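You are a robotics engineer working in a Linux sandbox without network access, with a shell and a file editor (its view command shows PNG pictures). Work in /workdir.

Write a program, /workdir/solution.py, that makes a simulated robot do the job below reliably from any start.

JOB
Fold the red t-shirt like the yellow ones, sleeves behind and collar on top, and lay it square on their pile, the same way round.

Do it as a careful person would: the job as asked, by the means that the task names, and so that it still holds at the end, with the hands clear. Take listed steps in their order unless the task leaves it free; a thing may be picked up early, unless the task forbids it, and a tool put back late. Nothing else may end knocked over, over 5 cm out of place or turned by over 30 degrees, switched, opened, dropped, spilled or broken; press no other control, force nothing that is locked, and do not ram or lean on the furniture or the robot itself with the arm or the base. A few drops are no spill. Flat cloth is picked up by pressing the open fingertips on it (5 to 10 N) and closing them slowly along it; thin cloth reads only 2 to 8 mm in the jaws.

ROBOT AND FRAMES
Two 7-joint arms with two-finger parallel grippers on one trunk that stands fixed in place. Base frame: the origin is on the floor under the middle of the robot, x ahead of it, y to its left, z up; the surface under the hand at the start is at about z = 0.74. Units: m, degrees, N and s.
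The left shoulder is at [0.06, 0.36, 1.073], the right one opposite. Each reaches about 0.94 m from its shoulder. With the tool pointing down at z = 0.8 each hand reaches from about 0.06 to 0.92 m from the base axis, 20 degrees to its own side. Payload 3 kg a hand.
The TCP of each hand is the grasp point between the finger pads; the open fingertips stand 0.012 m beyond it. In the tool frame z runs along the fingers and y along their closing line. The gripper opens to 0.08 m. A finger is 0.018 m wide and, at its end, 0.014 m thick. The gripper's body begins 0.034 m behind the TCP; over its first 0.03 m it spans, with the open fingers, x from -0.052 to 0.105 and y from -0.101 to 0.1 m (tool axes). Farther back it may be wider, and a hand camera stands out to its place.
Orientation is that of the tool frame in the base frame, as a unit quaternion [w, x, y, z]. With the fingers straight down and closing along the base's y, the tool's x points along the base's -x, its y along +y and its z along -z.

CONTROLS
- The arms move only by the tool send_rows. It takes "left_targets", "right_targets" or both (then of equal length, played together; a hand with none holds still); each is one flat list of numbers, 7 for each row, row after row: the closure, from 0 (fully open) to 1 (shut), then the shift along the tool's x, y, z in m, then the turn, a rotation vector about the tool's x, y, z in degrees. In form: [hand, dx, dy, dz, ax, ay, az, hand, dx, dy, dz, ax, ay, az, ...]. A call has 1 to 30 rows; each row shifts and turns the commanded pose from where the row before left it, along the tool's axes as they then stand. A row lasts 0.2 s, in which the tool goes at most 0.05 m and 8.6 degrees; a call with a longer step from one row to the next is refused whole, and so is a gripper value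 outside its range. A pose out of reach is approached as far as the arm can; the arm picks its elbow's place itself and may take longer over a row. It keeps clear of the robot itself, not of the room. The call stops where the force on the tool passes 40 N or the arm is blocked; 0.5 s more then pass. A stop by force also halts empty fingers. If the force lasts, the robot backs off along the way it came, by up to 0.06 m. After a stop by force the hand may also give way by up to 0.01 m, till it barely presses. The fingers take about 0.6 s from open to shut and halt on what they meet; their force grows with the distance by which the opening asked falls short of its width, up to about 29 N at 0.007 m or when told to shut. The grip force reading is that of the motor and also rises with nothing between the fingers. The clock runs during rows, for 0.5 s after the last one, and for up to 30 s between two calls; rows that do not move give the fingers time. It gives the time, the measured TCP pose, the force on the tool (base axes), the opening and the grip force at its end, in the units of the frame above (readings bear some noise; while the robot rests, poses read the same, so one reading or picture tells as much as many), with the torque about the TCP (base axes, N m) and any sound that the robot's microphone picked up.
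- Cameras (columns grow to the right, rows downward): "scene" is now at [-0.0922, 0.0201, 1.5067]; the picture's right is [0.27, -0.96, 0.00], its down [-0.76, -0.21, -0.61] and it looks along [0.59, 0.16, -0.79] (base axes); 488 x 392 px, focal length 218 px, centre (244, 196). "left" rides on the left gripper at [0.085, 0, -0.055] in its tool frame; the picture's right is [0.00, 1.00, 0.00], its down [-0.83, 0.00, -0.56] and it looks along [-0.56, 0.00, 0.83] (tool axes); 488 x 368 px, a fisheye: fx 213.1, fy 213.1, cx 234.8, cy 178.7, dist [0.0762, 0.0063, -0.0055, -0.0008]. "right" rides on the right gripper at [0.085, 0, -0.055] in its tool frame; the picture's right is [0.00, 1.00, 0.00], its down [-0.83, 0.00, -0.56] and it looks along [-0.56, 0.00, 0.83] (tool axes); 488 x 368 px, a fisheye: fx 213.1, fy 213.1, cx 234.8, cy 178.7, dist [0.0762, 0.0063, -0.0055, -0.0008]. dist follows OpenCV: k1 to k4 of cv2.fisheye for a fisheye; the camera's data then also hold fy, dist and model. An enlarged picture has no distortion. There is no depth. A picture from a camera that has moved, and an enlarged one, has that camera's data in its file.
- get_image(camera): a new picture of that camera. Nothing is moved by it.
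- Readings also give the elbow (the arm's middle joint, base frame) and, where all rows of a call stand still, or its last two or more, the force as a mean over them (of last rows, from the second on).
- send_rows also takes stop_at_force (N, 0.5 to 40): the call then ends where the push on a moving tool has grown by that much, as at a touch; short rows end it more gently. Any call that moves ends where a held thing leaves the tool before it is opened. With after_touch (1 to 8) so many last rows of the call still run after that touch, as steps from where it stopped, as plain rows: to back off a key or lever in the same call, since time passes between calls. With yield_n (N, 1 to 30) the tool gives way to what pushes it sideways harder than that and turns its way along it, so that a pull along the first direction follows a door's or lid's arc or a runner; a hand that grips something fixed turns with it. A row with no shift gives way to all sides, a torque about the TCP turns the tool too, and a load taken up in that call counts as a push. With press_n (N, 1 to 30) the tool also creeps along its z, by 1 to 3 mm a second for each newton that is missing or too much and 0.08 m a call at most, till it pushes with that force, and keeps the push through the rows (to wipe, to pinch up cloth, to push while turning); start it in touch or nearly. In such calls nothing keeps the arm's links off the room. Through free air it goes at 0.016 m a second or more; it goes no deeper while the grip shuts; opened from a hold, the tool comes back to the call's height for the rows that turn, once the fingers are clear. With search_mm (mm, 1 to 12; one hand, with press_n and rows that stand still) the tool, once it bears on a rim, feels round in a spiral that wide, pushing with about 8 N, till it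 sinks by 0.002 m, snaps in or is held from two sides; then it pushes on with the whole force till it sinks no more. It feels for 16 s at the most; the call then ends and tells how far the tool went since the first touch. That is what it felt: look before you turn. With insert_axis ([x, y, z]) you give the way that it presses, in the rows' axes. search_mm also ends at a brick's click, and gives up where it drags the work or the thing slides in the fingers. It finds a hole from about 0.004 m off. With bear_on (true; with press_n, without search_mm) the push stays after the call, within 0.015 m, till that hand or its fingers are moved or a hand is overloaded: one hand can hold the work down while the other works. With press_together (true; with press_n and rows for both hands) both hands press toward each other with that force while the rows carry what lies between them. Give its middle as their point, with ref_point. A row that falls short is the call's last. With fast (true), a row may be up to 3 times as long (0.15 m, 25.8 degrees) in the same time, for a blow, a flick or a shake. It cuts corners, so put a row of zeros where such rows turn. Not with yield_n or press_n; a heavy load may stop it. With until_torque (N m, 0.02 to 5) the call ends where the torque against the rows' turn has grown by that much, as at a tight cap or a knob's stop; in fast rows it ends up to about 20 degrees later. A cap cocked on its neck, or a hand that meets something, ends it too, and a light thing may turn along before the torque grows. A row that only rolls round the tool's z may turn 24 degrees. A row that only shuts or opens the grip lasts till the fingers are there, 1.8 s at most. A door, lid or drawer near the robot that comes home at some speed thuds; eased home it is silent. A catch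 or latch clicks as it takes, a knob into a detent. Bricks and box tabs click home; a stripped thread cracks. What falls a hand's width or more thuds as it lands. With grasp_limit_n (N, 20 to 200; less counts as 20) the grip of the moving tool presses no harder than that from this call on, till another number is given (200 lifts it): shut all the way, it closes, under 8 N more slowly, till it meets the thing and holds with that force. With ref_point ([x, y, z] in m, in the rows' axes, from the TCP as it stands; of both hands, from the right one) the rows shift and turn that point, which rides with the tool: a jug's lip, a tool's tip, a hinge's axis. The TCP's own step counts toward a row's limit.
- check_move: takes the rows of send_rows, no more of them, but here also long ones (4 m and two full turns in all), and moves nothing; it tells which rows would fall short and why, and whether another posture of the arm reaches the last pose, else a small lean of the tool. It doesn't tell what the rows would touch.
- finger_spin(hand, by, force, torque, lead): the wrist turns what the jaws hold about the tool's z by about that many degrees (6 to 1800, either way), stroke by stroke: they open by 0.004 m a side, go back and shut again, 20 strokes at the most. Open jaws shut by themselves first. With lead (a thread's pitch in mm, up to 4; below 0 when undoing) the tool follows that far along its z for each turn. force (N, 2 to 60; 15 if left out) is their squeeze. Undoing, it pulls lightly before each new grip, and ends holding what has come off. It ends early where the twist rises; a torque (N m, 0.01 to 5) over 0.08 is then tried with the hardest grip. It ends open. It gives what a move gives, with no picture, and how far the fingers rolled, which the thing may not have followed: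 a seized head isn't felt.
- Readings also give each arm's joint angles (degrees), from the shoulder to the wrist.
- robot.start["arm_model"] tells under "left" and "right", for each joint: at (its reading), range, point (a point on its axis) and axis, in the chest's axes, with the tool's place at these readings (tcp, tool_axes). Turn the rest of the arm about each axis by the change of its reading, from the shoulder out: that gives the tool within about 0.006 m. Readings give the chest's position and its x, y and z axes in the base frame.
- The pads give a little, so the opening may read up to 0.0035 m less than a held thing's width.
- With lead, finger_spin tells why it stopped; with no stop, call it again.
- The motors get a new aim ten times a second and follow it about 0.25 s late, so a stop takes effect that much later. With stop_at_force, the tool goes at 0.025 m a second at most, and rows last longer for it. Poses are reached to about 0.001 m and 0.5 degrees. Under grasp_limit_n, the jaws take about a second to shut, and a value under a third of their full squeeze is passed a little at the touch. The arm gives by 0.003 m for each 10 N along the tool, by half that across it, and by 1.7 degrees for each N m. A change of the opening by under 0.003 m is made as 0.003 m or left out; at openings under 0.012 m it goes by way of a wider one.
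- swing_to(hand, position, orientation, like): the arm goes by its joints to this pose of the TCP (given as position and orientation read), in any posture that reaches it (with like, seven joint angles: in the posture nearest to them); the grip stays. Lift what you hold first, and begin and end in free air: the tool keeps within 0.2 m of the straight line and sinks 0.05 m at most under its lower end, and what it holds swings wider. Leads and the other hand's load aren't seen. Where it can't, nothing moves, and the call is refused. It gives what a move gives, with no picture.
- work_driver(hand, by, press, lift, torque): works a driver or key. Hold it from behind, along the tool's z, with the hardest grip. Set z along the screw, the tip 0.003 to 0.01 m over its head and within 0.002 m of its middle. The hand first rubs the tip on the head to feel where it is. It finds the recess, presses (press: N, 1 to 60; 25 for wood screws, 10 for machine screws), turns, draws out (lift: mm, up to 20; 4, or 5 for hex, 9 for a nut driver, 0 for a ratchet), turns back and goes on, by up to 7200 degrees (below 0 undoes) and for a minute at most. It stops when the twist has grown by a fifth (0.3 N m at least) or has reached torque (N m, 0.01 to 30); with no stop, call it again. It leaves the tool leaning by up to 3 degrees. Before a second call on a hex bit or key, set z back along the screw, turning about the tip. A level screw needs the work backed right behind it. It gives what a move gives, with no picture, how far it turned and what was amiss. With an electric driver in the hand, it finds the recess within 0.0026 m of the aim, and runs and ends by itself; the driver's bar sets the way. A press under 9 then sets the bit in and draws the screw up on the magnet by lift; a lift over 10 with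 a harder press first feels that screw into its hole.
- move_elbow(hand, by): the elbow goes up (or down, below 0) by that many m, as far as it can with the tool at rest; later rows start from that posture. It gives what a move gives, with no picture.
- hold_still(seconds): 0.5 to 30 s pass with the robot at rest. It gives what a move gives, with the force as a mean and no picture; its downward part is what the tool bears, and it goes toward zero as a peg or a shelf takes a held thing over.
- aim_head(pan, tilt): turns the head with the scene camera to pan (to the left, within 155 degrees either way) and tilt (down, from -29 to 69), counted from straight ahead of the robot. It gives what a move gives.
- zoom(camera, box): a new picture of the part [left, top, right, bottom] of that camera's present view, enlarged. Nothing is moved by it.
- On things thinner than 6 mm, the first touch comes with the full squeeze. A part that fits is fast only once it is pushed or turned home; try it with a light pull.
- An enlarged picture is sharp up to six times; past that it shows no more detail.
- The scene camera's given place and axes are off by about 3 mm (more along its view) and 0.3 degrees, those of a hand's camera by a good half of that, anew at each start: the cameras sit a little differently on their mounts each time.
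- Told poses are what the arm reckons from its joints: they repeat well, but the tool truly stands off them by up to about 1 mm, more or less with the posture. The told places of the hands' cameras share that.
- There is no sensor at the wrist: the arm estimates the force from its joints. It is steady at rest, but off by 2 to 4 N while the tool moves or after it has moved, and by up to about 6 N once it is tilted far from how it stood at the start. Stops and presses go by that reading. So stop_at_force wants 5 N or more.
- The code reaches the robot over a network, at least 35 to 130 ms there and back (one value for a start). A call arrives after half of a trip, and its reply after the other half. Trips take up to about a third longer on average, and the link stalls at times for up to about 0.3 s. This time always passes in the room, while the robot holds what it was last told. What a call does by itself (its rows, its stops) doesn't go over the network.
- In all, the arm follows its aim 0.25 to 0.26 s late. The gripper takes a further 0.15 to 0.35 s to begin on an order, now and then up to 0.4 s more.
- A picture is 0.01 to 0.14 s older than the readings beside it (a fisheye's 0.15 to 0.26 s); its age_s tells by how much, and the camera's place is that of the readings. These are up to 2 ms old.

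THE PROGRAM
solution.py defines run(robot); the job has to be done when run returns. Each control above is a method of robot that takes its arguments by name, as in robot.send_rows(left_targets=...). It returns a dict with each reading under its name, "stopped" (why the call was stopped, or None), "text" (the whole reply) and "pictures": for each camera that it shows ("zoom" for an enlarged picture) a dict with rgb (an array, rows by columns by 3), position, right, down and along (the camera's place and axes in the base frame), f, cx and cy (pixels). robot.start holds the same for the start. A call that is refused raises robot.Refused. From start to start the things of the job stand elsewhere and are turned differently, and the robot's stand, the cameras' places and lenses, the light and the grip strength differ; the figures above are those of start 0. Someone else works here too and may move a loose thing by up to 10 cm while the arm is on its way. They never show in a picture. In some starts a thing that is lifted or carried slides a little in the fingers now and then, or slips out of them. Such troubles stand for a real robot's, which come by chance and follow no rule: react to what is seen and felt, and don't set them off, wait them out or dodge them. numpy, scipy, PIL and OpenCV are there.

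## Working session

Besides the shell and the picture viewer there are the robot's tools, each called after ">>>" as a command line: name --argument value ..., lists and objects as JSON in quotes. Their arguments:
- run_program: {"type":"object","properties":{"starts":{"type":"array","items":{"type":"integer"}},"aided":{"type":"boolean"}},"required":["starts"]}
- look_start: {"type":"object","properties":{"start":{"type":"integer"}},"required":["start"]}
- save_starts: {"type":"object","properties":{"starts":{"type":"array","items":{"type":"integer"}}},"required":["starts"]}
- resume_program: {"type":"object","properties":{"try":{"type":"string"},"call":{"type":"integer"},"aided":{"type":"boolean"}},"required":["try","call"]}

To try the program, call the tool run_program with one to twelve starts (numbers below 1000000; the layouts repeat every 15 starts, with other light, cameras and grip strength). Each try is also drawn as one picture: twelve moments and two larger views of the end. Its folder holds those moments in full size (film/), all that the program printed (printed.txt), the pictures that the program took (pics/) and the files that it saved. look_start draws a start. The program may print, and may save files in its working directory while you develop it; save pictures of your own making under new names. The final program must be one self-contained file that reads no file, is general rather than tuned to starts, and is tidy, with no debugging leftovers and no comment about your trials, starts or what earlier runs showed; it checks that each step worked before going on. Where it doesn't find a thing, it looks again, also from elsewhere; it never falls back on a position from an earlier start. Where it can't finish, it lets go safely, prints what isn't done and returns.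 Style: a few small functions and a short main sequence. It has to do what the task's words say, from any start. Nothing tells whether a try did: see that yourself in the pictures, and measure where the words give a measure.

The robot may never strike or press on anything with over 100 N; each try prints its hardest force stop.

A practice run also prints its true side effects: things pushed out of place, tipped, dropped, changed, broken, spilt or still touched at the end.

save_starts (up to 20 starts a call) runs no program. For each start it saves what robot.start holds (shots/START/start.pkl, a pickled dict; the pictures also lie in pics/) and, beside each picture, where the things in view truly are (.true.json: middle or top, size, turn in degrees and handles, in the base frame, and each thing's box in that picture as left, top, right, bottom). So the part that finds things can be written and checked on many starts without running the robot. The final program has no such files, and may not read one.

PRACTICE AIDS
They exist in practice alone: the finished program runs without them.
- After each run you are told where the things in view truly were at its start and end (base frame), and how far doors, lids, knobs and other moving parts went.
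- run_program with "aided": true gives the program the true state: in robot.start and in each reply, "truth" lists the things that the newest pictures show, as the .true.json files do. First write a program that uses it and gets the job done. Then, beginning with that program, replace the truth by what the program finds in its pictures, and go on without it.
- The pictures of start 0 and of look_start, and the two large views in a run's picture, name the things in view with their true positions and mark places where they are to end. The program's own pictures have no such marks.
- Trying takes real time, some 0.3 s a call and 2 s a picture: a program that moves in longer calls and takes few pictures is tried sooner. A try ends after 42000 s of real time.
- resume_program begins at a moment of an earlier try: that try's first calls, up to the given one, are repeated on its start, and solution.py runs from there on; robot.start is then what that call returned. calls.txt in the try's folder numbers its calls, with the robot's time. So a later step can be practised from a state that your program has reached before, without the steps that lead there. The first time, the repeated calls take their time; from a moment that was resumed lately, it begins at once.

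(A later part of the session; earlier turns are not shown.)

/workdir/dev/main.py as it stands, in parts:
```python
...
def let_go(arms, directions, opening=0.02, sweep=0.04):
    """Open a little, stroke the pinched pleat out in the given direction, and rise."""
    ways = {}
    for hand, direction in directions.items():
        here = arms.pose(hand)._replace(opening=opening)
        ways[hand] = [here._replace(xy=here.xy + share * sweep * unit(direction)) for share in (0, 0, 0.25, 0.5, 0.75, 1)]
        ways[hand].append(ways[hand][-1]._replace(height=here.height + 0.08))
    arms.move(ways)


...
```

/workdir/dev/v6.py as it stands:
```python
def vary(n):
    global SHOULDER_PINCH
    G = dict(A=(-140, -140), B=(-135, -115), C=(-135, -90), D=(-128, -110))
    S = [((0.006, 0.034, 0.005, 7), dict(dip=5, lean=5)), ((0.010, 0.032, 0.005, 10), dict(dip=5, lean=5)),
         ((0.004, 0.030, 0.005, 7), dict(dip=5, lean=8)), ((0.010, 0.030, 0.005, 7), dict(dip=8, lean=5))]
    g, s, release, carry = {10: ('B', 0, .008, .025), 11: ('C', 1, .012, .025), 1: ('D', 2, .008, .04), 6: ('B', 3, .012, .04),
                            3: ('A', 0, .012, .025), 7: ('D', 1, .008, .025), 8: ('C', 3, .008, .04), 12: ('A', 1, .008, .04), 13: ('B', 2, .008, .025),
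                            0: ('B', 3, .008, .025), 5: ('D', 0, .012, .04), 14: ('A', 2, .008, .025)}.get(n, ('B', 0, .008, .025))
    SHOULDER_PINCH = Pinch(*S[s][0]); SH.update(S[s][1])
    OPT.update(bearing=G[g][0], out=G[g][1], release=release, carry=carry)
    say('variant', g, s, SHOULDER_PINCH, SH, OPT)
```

```bash
cd /workdir; sed -i 's/ways\[hand\].append(ways\[hand\]\[-1\]._replace(height=here.height + 0.08))/ways[hand].append(ways[hand][-1]._replace(height=here.height + 0.035))/' dev/main.py; grep -n "here.height + 0.035" dev/main.py; cat dev/main.py dev/log.py dev/v6.py > solution.py; time python3 dev/fake.py -g 10 11 1 6 3 7 8 12 13 0 5 14; sed -n 312,324p dev/main.py
```

```text
148:        ways[hand].append(ways[hand][-1]._replace(height=here.height + 0.035))
== 10 time 117 calls 83 stage 4 0X-gap:0.13 1X-gap:0.15 3r-shut:0.33 3r-open:0.31 4r-open:0.33 end off [-0.008 -0.001] 1.1
      0 (np.float64(0.131), 22, 6, 7, ['left', 'right'], [0.61, -0.03, 0.81], [0.33, 0.03, 0.81])
== 11 time 118 calls 83 stage 4 0X-gap:0.13 1X-gap:0.14 end off [-0.008  0.001] 1.1
      0 (np.float64(0.126), 22, 6, 7, ['left', 'right'], [0.58, -0.01, 0.81], [0.3, 0.09, 0.81])
== 1 time 114 calls 82 stage 4 0X-gap:0.13 1X-gap:0.15 end off [-0.005 -0.008] 0.7
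      0 (np.float64(0.129), 22, 6, 7, ['left', 'right'], [0.56, -0.01, 0.81], [0.29, 0.08, 0.81])
== 6 time 124 calls 89 stage 4 0X-gap:0.15 1X-gap:0.11 2X-gap:0.13 2r-open:0.78 end off [-0.006 -0.005] 0.5
      1 (np.float64(0.105), 33, 1, 7, ['left', 'right'], [0.36, -0.05, 0.78], [0.66, 0.04, 0.78])
      2 (np.float64(0.131), 34, 0, 11, ['right'], [0.36, -0.01, 0.81], [0.63, 0.04, 0.84])
== 3 time 113 calls 82 stage 4 1X-gap:0.13 2X-gap:0.15 end off [-0.005 -0.007] -0.1
      1 (np.float64(0.127), 33, 6, 7, ['left', 'right'], [0.3, -0.03, 0.81], [0.57, 0.06, 0.81])
== 7 time 116 calls 82 stage 4 1X-gap:0.08 2X-gap:0.10 2r-open:0.78 end off [-0.003 -0.008] 0.2
      1 (np.float64(0.079), 33, 6, 7, ['left', 'right'], [0.37, -0.13, 0.81], [0.6, 0.03, 0.81])
      2 (np.float64(0.095), 34, 0, 11, ['right'], [0.37, -0.13, 0.81], [0.6, -0.0, 0.84])
== 8 time 115 calls 82 stage 4 1X-gap:0.13 end off [-0.005 -0.007] 0.4
      1 (np.float64(0.133), 33, 6, 7, ['left', 'right'], [0.3, -0.05, 0.81], [0.58, 0.04, 0.81])
== 12 time 124 calls 89 stage 4 0X-gap:0.11 1X-gap:0.11 2X-gap:0.13 end off [-0.005 -0.007] 0.3
      0 (np.float64(0.114), 22, 6, 7, ['left', 'right'], [0.67, 0.03, 0.81], [0.39, 0.07, 0.81])
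      1 (np.float64(0.113), 33, 1, 7, ['left', 'right'], [0.39, -0.02, 0.78], [0.69, 0.04, 0.78])
      2 (np.float64(0.135), 34, 0, 11, ['right'], [0.39, 0.02, 0.81], [0.66, 0.04, 0.84])
== 13 time 114 calls 82 stage 4 2r-open:0.33 end off [-0.005 -0.007] 0.1
== 0 time 116 calls 83 stage 4 0X-gap:0.15 1X-gap:0.12 2X-gap:0.14 2r-open:0.79 2r-shut:0.78 end off [-0.007 -0.003] 0.0
      1 (np.float64(0.123), 33, 1, 7, ['left', 'right'], [0.33, -0.01, 0.78], [0.63, 0.09, 0.78])
== 5 time 114 calls 82 stage 4 1X-gap:0.12 2X-gap:0.14 end off [-0.006 -0.007] 0.0
      1 (np.float64(0.123), 33, 6, 7, ['left', 'right'], [0.32, -0.07, 0.81], [0.6, 0.01, 0.81])
== 14 time 118 calls 83 stage 4 0X-gap:0.13 end off [-0.007 -0.003] -0.0
      0 (np.float64(0.135), 22, 6, 7, ['left', 'right'], [0.59, 0.01, 0.81], [0.31, 0.07, 0.81])

def survey_pile(arms):
    """Feel how high the pile is, and see its shape from above."""
    points = look_down(arms, find(arms, "yellow", 0.03).mean(0), "yellow", 0.03)
    above = Pose(points.mean(0), 0.105, 0, easy_lean("right", points.mean(0), 0), 0.03)
    arms.move({"right": [above]})
    arms.move({"right": [above._replace(height=FINGERTIP)]}, step=0.0015, stop_at_force=6)
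    height = arms.pose("right").height - FINGERTIP
    if not 0.008 < height < 0.085:
        raise NotDone("the top of the pile was not felt")
    arms.move({"right": [above]})
    return see_pile(arms, above.xy, height), height

real	0m18.341s
user	0m17.253s
sys	0m1.791s
```

>>> run_program --starts '[40,41,31,36,33,37,38,42,43,30,35,44]' --aided true

```text
start 40: the program ran to its end; ended at 143 s after 83 calls; force stops 0; side effects: none; picture: runs/009_start40/film.png
truly, at the start (base frame, m): small red t-shirt middle [0.539, -0.004, 0.742], its own corners (two of the hem, then the upper outer ends) [[0.301, -0.16, 0.742], [0.315, 0.172, 0.742], [0.665, 0.243, 0.743], [0.643, -0.261, 0.743]], the middle of its top edge [0.742, -0.013, 0.742], 100% lying open; folded yellow t-shirt middle [0.395, -0.374, 0.771], turned -108.0 degrees; folded yellow t-shirt middle [0.404, -0.372, 0.75], turned -111.0 degrees
truly, at the end (base frame, m): small red t-shirt middle [0.373, -0.354, 0.79], its own corners (two of the hem, then the upper outer ends) [[0.47, -0.357, 0.791], [0.453, -0.389, 0.794], [0.426, -0.326, 0.803], [0.357, -0.35, 0.789]], the middle of its top edge [0.478, -0.394, 0.78], 27% lying open; folded yellow t-shirt middle [0.399, -0.376, 0.75], turned -110.0 degrees; folded yellow t-shirt middle [0.35, -0.401, 0.771], turned -104.0 degrees
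truly, parts that move: small spray bottle trigger turns from 0 (shut) to 20 (open) degrees: -0 at the start, -0 to -0 on the way, -0 at the end

start 41: the program ran to its end; ended at 152 s after 87 calls; force stops 0; side effects: none; picture: runs/009_start41/film.png
truly, at the start (base frame, m): small red t-shirt middle [0.506, 0.029, 0.742], its own corners (two of the hem, then the upper outer ends) [[0.253, -0.102, 0.742], [0.301, 0.228, 0.742], [0.656, 0.262, 0.743], [0.583, -0.237, 0.743]], the middle of its top edge [0.707, 0.0, 0.742], 100% lying open; folded yellow t-shirt middle [0.439, -0.442, 0.771], turned -121.0 degrees; folded yellow t-shirt middle [0.448, -0.44, 0.75], turned -124.0 degrees
truly, at the end (base frame, m): small red t-shirt middle [0.415, -0.479, 0.791], its own corners (two of the hem, then the upper outer ends) [[0.495, -0.536, 0.789], [0.45, -0.572, 0.787], [0.454, -0.485, 0.796], [0.465, -0.419, 0.792]], the middle of its top edge [0.478, -0.563, 0.781], 26% lying open; folded yellow t-shirt middle [0.415, -0.434, 0.771], turned -126.0 degrees; folded yellow t-shirt middle [0.431, -0.437, 0.75], turned -129.0 degrees; small spray bottle trigger middle [0.915, -0.631, 0.92], turned to -0.0 degrees (shut 0.0, open 20.0)
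truly, parts that move: small spray bottle trigger turns from 0 (shut) to 20 (open) degrees: -0 at the start, -0 to -0 on the way, -0 at the end
Not done: the folded shirt doesn't lie square on the pile

start 31: the program ran to its end; ended at 134 s after 87 calls; force stops 0; side effects: none; picture: runs/009_start31/film.png
truly, at the start (base frame, m): small red t-shirt middle [0.494, 0.025, 0.742], its own corners (two of the hem, then the upper outer ends) [[0.241, -0.106, 0.742], [0.289, 0.223, 0.742], [0.644, 0.258, 0.743], [0.571, -0.241, 0.743]], the middle of its top edge [0.695, -0.004, 0.742], 100% lying open; folded yellow t-shirt middle [0.403, -0.41, 0.771], turned -74.0 degrees; folded yellow t-shirt middle [0.413, -0.398, 0.75], turned -77.0 degrees
truly, at the end (base frame, m): small red t-shirt middle [0.379, -0.413, 0.793], its own corners (two of the hem, then the upper outer ends) [[0.462, -0.367, 0.795], [0.48, -0.417, 0.791], [0.391, -0.363, 0.803], [0.341, -0.331, 0.783]], the middle of its top edge [0.484, -0.394, 0.789], 27% lying open; folded yellow t-shirt middle [0.413, -0.398, 0.75], turned -77.0 degrees; folded yellow t-shirt middle [0.395, -0.437, 0.771], turned -72.0 degrees; small spray bottle trigger middle [0.915, -0.631, 0.92], turned to -0.0 degrees (shut 0.0, open 20.0)
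truly, parts that move: small spray bottle trigger turns from 0 (shut) to 20 (open) degrees: -0 at the start, -0 to -0 on the way, -0 at the end

start 36: the program ran to its end; ended at 128 s after 82 calls; force stops 0; side effects: none; picture: runs/009_start36/film.png
truly, at the start (base frame, m): small red t-shirt middle [0.565, 0.046, 0.742], its own corners (two of the hem, then the upper outer ends) [[0.357, -0.149, 0.742], [0.314, 0.182, 0.742], [0.647, 0.311, 0.743], [0.711, -0.19, 0.743]], the middle of its top edge [0.766, 0.072, 0.742], 100% lying open; folded yellow t-shirt middle [0.403, -0.434, 0.771], turned -78.0 degrees; folded yellow t-shirt middle [0.413, -0.422, 0.75], turned -80.0 degrees
truly, at the end (base frame, m): small red t-shirt middle [0.379, -0.445, 0.794], its own corners (two of the hem, then the upper outer ends) [[0.463, -0.396, 0.79], [0.472, -0.438, 0.791], [0.399, -0.403, 0.796], [0.398, -0.472, 0.791]], the middle of its top edge [0.488, -0.435, 0.787], 28% lying open; folded yellow t-shirt middle [0.413, -0.422, 0.75], turned -80.0 degrees; folded yellow t-shirt middle [0.394, -0.451, 0.771], turned -77.0 degrees; small spray bottle trigger middle [0.915, -0.631, 0.92], turned to -0.0 degrees (shut 0.0, open 20.0)
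truly, parts that move: small spray bottle trigger turns from 0 (shut) to 20 (open) degrees: -0 at the start, -0 to -0 on the way, -0 at the end

start 33: the program ran to its end; ended at 136 s after 82 calls; force stops 0; side effects: none; picture: runs/009_start33/film.png
truly, at the start (base frame, m): small red t-shirt middle [0.502, 0.029, 0.742], its own corners (two of the hem, then the upper outer ends) [[0.297, -0.17, 0.742], [0.249, 0.16, 0.742], [0.579, 0.296, 0.743], [0.653, -0.204, 0.743]], the middle of its top edge [0.703, 0.059, 0.742], 100% lying open; folded yellow t-shirt middle [0.522, -0.341, 0.771], turned -80.0 degrees; folded yellow t-shirt middle [0.532, -0.329, 0.75], turned -82.0 degrees
truly, at the end (base frame, m): small red t-shirt middle [0.5, -0.344, 0.793], its own corners (two of the hem, then the upper outer ends) [[0.592, -0.278, 0.791], [0.588, -0.35, 0.798], [0.522, -0.293, 0.804], [0.473, -0.279, 0.79]], the middle of its top edge [0.61, -0.348, 0.786], 28% lying open; folded yellow t-shirt middle [0.504, -0.364, 0.771], turned -76.0 degrees; folded yellow t-shirt middle [0.532, -0.329, 0.75], turned -82.0 degrees
truly, parts that move: small spray bottle trigger turns from 0 (shut) to 20 (open) degrees: -0 at the start, -0 to -0 on the way, -0 at the end

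start 37: the program ran to its end; ended at 138 s after 83 calls; force stops 0; side effects: none; picture: runs/009_start37/film.png
truly, at the start (base frame, m): small red t-shirt middle [0.547, -0.022, 0.742], its own corners (two of the hem, then the upper outer ends) [[0.4, -0.267, 0.742], [0.268, 0.038, 0.742], [0.552, 0.255, 0.743], [0.752, -0.208, 0.743]], the middle of its top edge [0.733, 0.058, 0.742], 100% lying open; folded yellow t-shirt middle [0.44, -0.491, 0.771], turned -66.0 degrees; folded yellow t-shirt middle [0.447, -0.485, 0.75], turned -68.0 degrees
truly, at the end (base frame, m): small red t-shirt middle [0.432, -0.515, 0.793], its own corners (two of the hem, then the upper outer ends) [[0.507, -0.451, 0.794], [0.531, -0.5, 0.792], [0.457, -0.479, 0.793], [0.38, -0.442, 0.791]], the middle of its top edge [0.533, -0.478, 0.788], 27% lying open; folded yellow t-shirt middle [0.447, -0.485, 0.75], turned -68.0 degrees; folded yellow t-shirt middle [0.431, -0.521, 0.771], turned -66.0 degrees
Not done: the folded shirt doesn't lie square on the pile

start 38: the program ran to its end; ended at 136 s after 83 calls; force stops 0; side effects: none; picture: runs/009_start38/film.png
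truly, at the start (base frame, m): small red t-shirt middle [0.505, 0.008, 0.742], its own corners (two of the hem, then the upper outer ends) [[0.294, -0.184, 0.742], [0.256, 0.147, 0.742], [0.591, 0.272, 0.743], [0.648, -0.23, 0.743]], the middle of its top edge [0.707, 0.031, 0.742], 100% lying open; folded yellow t-shirt middle [0.409, -0.464, 0.771], turned -65.0 degrees; folded yellow t-shirt middle [0.416, -0.459, 0.75], turned -67.0 degrees
truly, at the end (base frame, m): small red t-shirt middle [0.38, -0.487, 0.793], its own corners (two of the hem, then the upper outer ends) [[0.439, -0.414, 0.788], [0.462, -0.45, 0.792], [0.37, -0.436, 0.801], [0.377, -0.445, 0.789]], the middle of its top edge [0.479, -0.437, 0.784], 29% lying open; folded yellow t-shirt middle [0.409, -0.465, 0.771], turned -64.0 degrees; folded yellow t-shirt middle [0.416, -0.459, 0.75], turned -67.0 degrees; small spray bottle trigger middle [0.915, -0.581, 0.92], turned to -0.0 degrees (shut 0.0, open 20.0)
truly, parts that move: small spray bottle trigger turns from 0 (shut) to 20 (open) degrees: -0 at the start, -0 to -0 on the way, -0 at the end
Not done: the folded shirt doesn't lie square on the pile

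start 42: the program ran to its end; ended at 143 s after 89 calls; force stops 0; side effects: none; picture: runs/009_start42/film.png
truly, at the start (base frame, m): small red t-shirt middle [0.599, 0.054, 0.742], its own corners (two of the hem, then the upper outer ends) [[0.374, -0.12, 0.742], [0.362, 0.213, 0.742], [0.705, 0.311, 0.743], [0.722, -0.194, 0.743]], the middle of its top edge [0.802, 0.062, 0.742], 100% lying open; folded yellow t-shirt middle [0.431, -0.437, 0.771], turned -79.0 degrees; folded yellow t-shirt middle [0.442, -0.425, 0.75], turned -81.0 degrees
truly, at the end (base frame, m): small red t-shirt middle [0.409, -0.435, 0.791], its own corners (two of the hem, then the upper outer ends) [[0.503, -0.388, 0.788], [0.497, -0.431, 0.791], [0.429, -0.392, 0.803], [0.374, -0.375, 0.78]], the middle of its top edge [0.521, -0.442, 0.787], 28% lying open; folded yellow t-shirt middle [0.442, -0.425, 0.75], turned -81.0 degrees; folded yellow t-shirt middle [0.41, -0.47, 0.771], turned -79.0 degrees

start 43: the program ran to its end; ended at 131 s after 83 calls; force stops 0; side effects: none; picture: runs/009_start43/film.png
truly, at the start (base frame, m): small red t-shirt middle [0.479, -0.087, 0.742], its own corners (two of the hem, then the upper outer ends) [[0.24, -0.242, 0.742], [0.256, 0.09, 0.742], [0.606, 0.159, 0.743], [0.582, -0.345, 0.743]], the middle of its top edge [0.682, -0.097, 0.742], 100% lying open; folded yellow t-shirt middle [0.463, -0.485, 0.771], turned -78.0 degrees; folded yellow t-shirt middle [0.473, -0.473, 0.75], turned -80.0 degrees
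truly, at the end (base frame, m): small red t-shirt middle [0.426, -0.5, 0.788], its own corners (two of the hem, then the upper outer ends) [[0.506, -0.44, 0.775], [0.524, -0.487, 0.782], [0.428, -0.458, 0.794], [0.429, -0.511, 0.787]], the middle of its top edge [0.53, -0.475, 0.779], 28% lying open; folded yellow t-shirt middle [0.461, -0.488, 0.75], turned -76.0 degrees; folded yellow t-shirt middle [0.414, -0.56, 0.771], turned -74.0 degrees
Not done: the folded shirt doesn't lie square on the pile

start 30: the program ran to its end; ended at 139 s after 84 calls; force stops 0; side effects: none; picture: runs/009_start30/film.png
truly, at the start (base frame, m): small red t-shirt middle [0.537, 0.089, 0.742], its own corners (two of the hem, then the upper outer ends) [[0.328, -0.105, 0.742], [0.287, 0.225, 0.742], [0.62, 0.353, 0.743], [0.682, -0.147, 0.743]], the middle of its top edge [0.738, 0.114, 0.742], 100% lying open; folded yellow t-shirt middle [0.556, -0.371, 0.771], turned -105.0 degrees; folded yellow t-shirt middle [0.566, -0.371, 0.75], turned -107.0 degrees
truly, at the end (base frame, m): small red t-shirt middle [0.552, -0.41, 0.79], its own corners (two of the hem, then the upper outer ends) [[0.649, -0.448, 0.766], [0.623, -0.488, 0.766], [0.593, -0.38, 0.805], [0.589, -0.362, 0.79]], the middle of its top edge [0.627, -0.465, 0.769], 26% lying open; folded yellow t-shirt middle [0.518, -0.37, 0.771], turned -109.0 degrees; folded yellow t-shirt middle [0.546, -0.37, 0.75], turned -114.0 degrees; small spray bottle trigger middle [0.915, -0.581, 0.92], turned to -0.0 degrees (shut 0.0, open 20.0)
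truly, parts that move: small spray bottle trigger turns from 0 (shut) to 20 (open) degrees: -0 at the start, -0 to -0 on the way, -0 at the end
Not done: the folded shirt doesn't lie square on the pile

start 35: the program ran to its end; ended at 134 s after 83 calls; force stops 0; side effects: none; picture: runs/009_start35/film.png
truly, at the start (base frame, m): small red t-shirt middle [0.526, -0.022, 0.742], its own corners (two of the hem, then the upper outer ends) [[0.31, -0.209, 0.742], [0.281, 0.123, 0.742], [0.618, 0.239, 0.743], [0.663, -0.263, 0.743]], the middle of its top edge [0.728, -0.004, 0.742], 100% lying open; folded yellow t-shirt middle [0.569, -0.475, 0.771], turned -80.0 degrees; folded yellow t-shirt middle [0.58, -0.463, 0.75], turned -83.0 degrees
truly, at the end (base frame, m): small red t-shirt middle [0.546, -0.481, 0.793], its own corners (two of the hem, then the upper outer ends) [[0.624, -0.413, 0.791], [0.635, -0.483, 0.792], [0.575, -0.495, 0.789], [0.506, -0.439, 0.791]], the middle of its top edge [0.66, -0.463, 0.783], 29% lying open; folded yellow t-shirt middle [0.56, -0.493, 0.771], turned -78.0 degrees; folded yellow t-shirt middle [0.58, -0.464, 0.75], turned -82.0 degrees
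truly, parts that move: small spray bottle trigger turns from 0 (shut) to 20 (open) degrees: -0 at the start, -0 to -0 on the way, -0 at the end

start 44: the program ran to its end; ended at 138 s after 84 calls; force stops 0; side effects: none; picture: runs/009_start44/film.png
truly, at the start (base frame, m): small red t-shirt middle [0.52, 0.033, 0.742], its own corners (two of the hem, then the upper outer ends) [[0.283, -0.126, 0.742], [0.294, 0.207, 0.742], [0.643, 0.282, 0.743], [0.627, -0.223, 0.743]], the middle of its top edge [0.723, 0.027, 0.742], 100% lying open; folded yellow t-shirt middle [0.565, -0.439, 0.771], turned -111.0 degrees; folded yellow t-shirt middle [0.574, -0.435, 0.75], turned -114.0 degrees
truly, at the end (base frame, m): small red t-shirt middle [0.541, -0.456, 0.793], its own corners (two of the hem, then the upper outer ends) [[0.641, -0.486, 0.793], [0.624, -0.523, 0.792], [0.582, -0.446, 0.792], [0.536, -0.467, 0.786]], the middle of its top edge [0.618, -0.519, 0.794], 29% lying open; folded yellow t-shirt middle [0.543, -0.443, 0.771], turned -114.0 degrees; folded yellow t-shirt middle [0.573, -0.436, 0.75], turned -114.0 degrees; small spray bottle trigger middle [0.915, -0.581, 0.92], turned to -0.0 degrees (shut 0.0, open 20.0)
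truly, parts that move: small spray bottle trigger turns from 0 (shut) to 20 (open) degrees: -0 at the start, -0 to -0 on the way, -0 at the end
Not done: the folded shirt doesn't lie square on the pile
```

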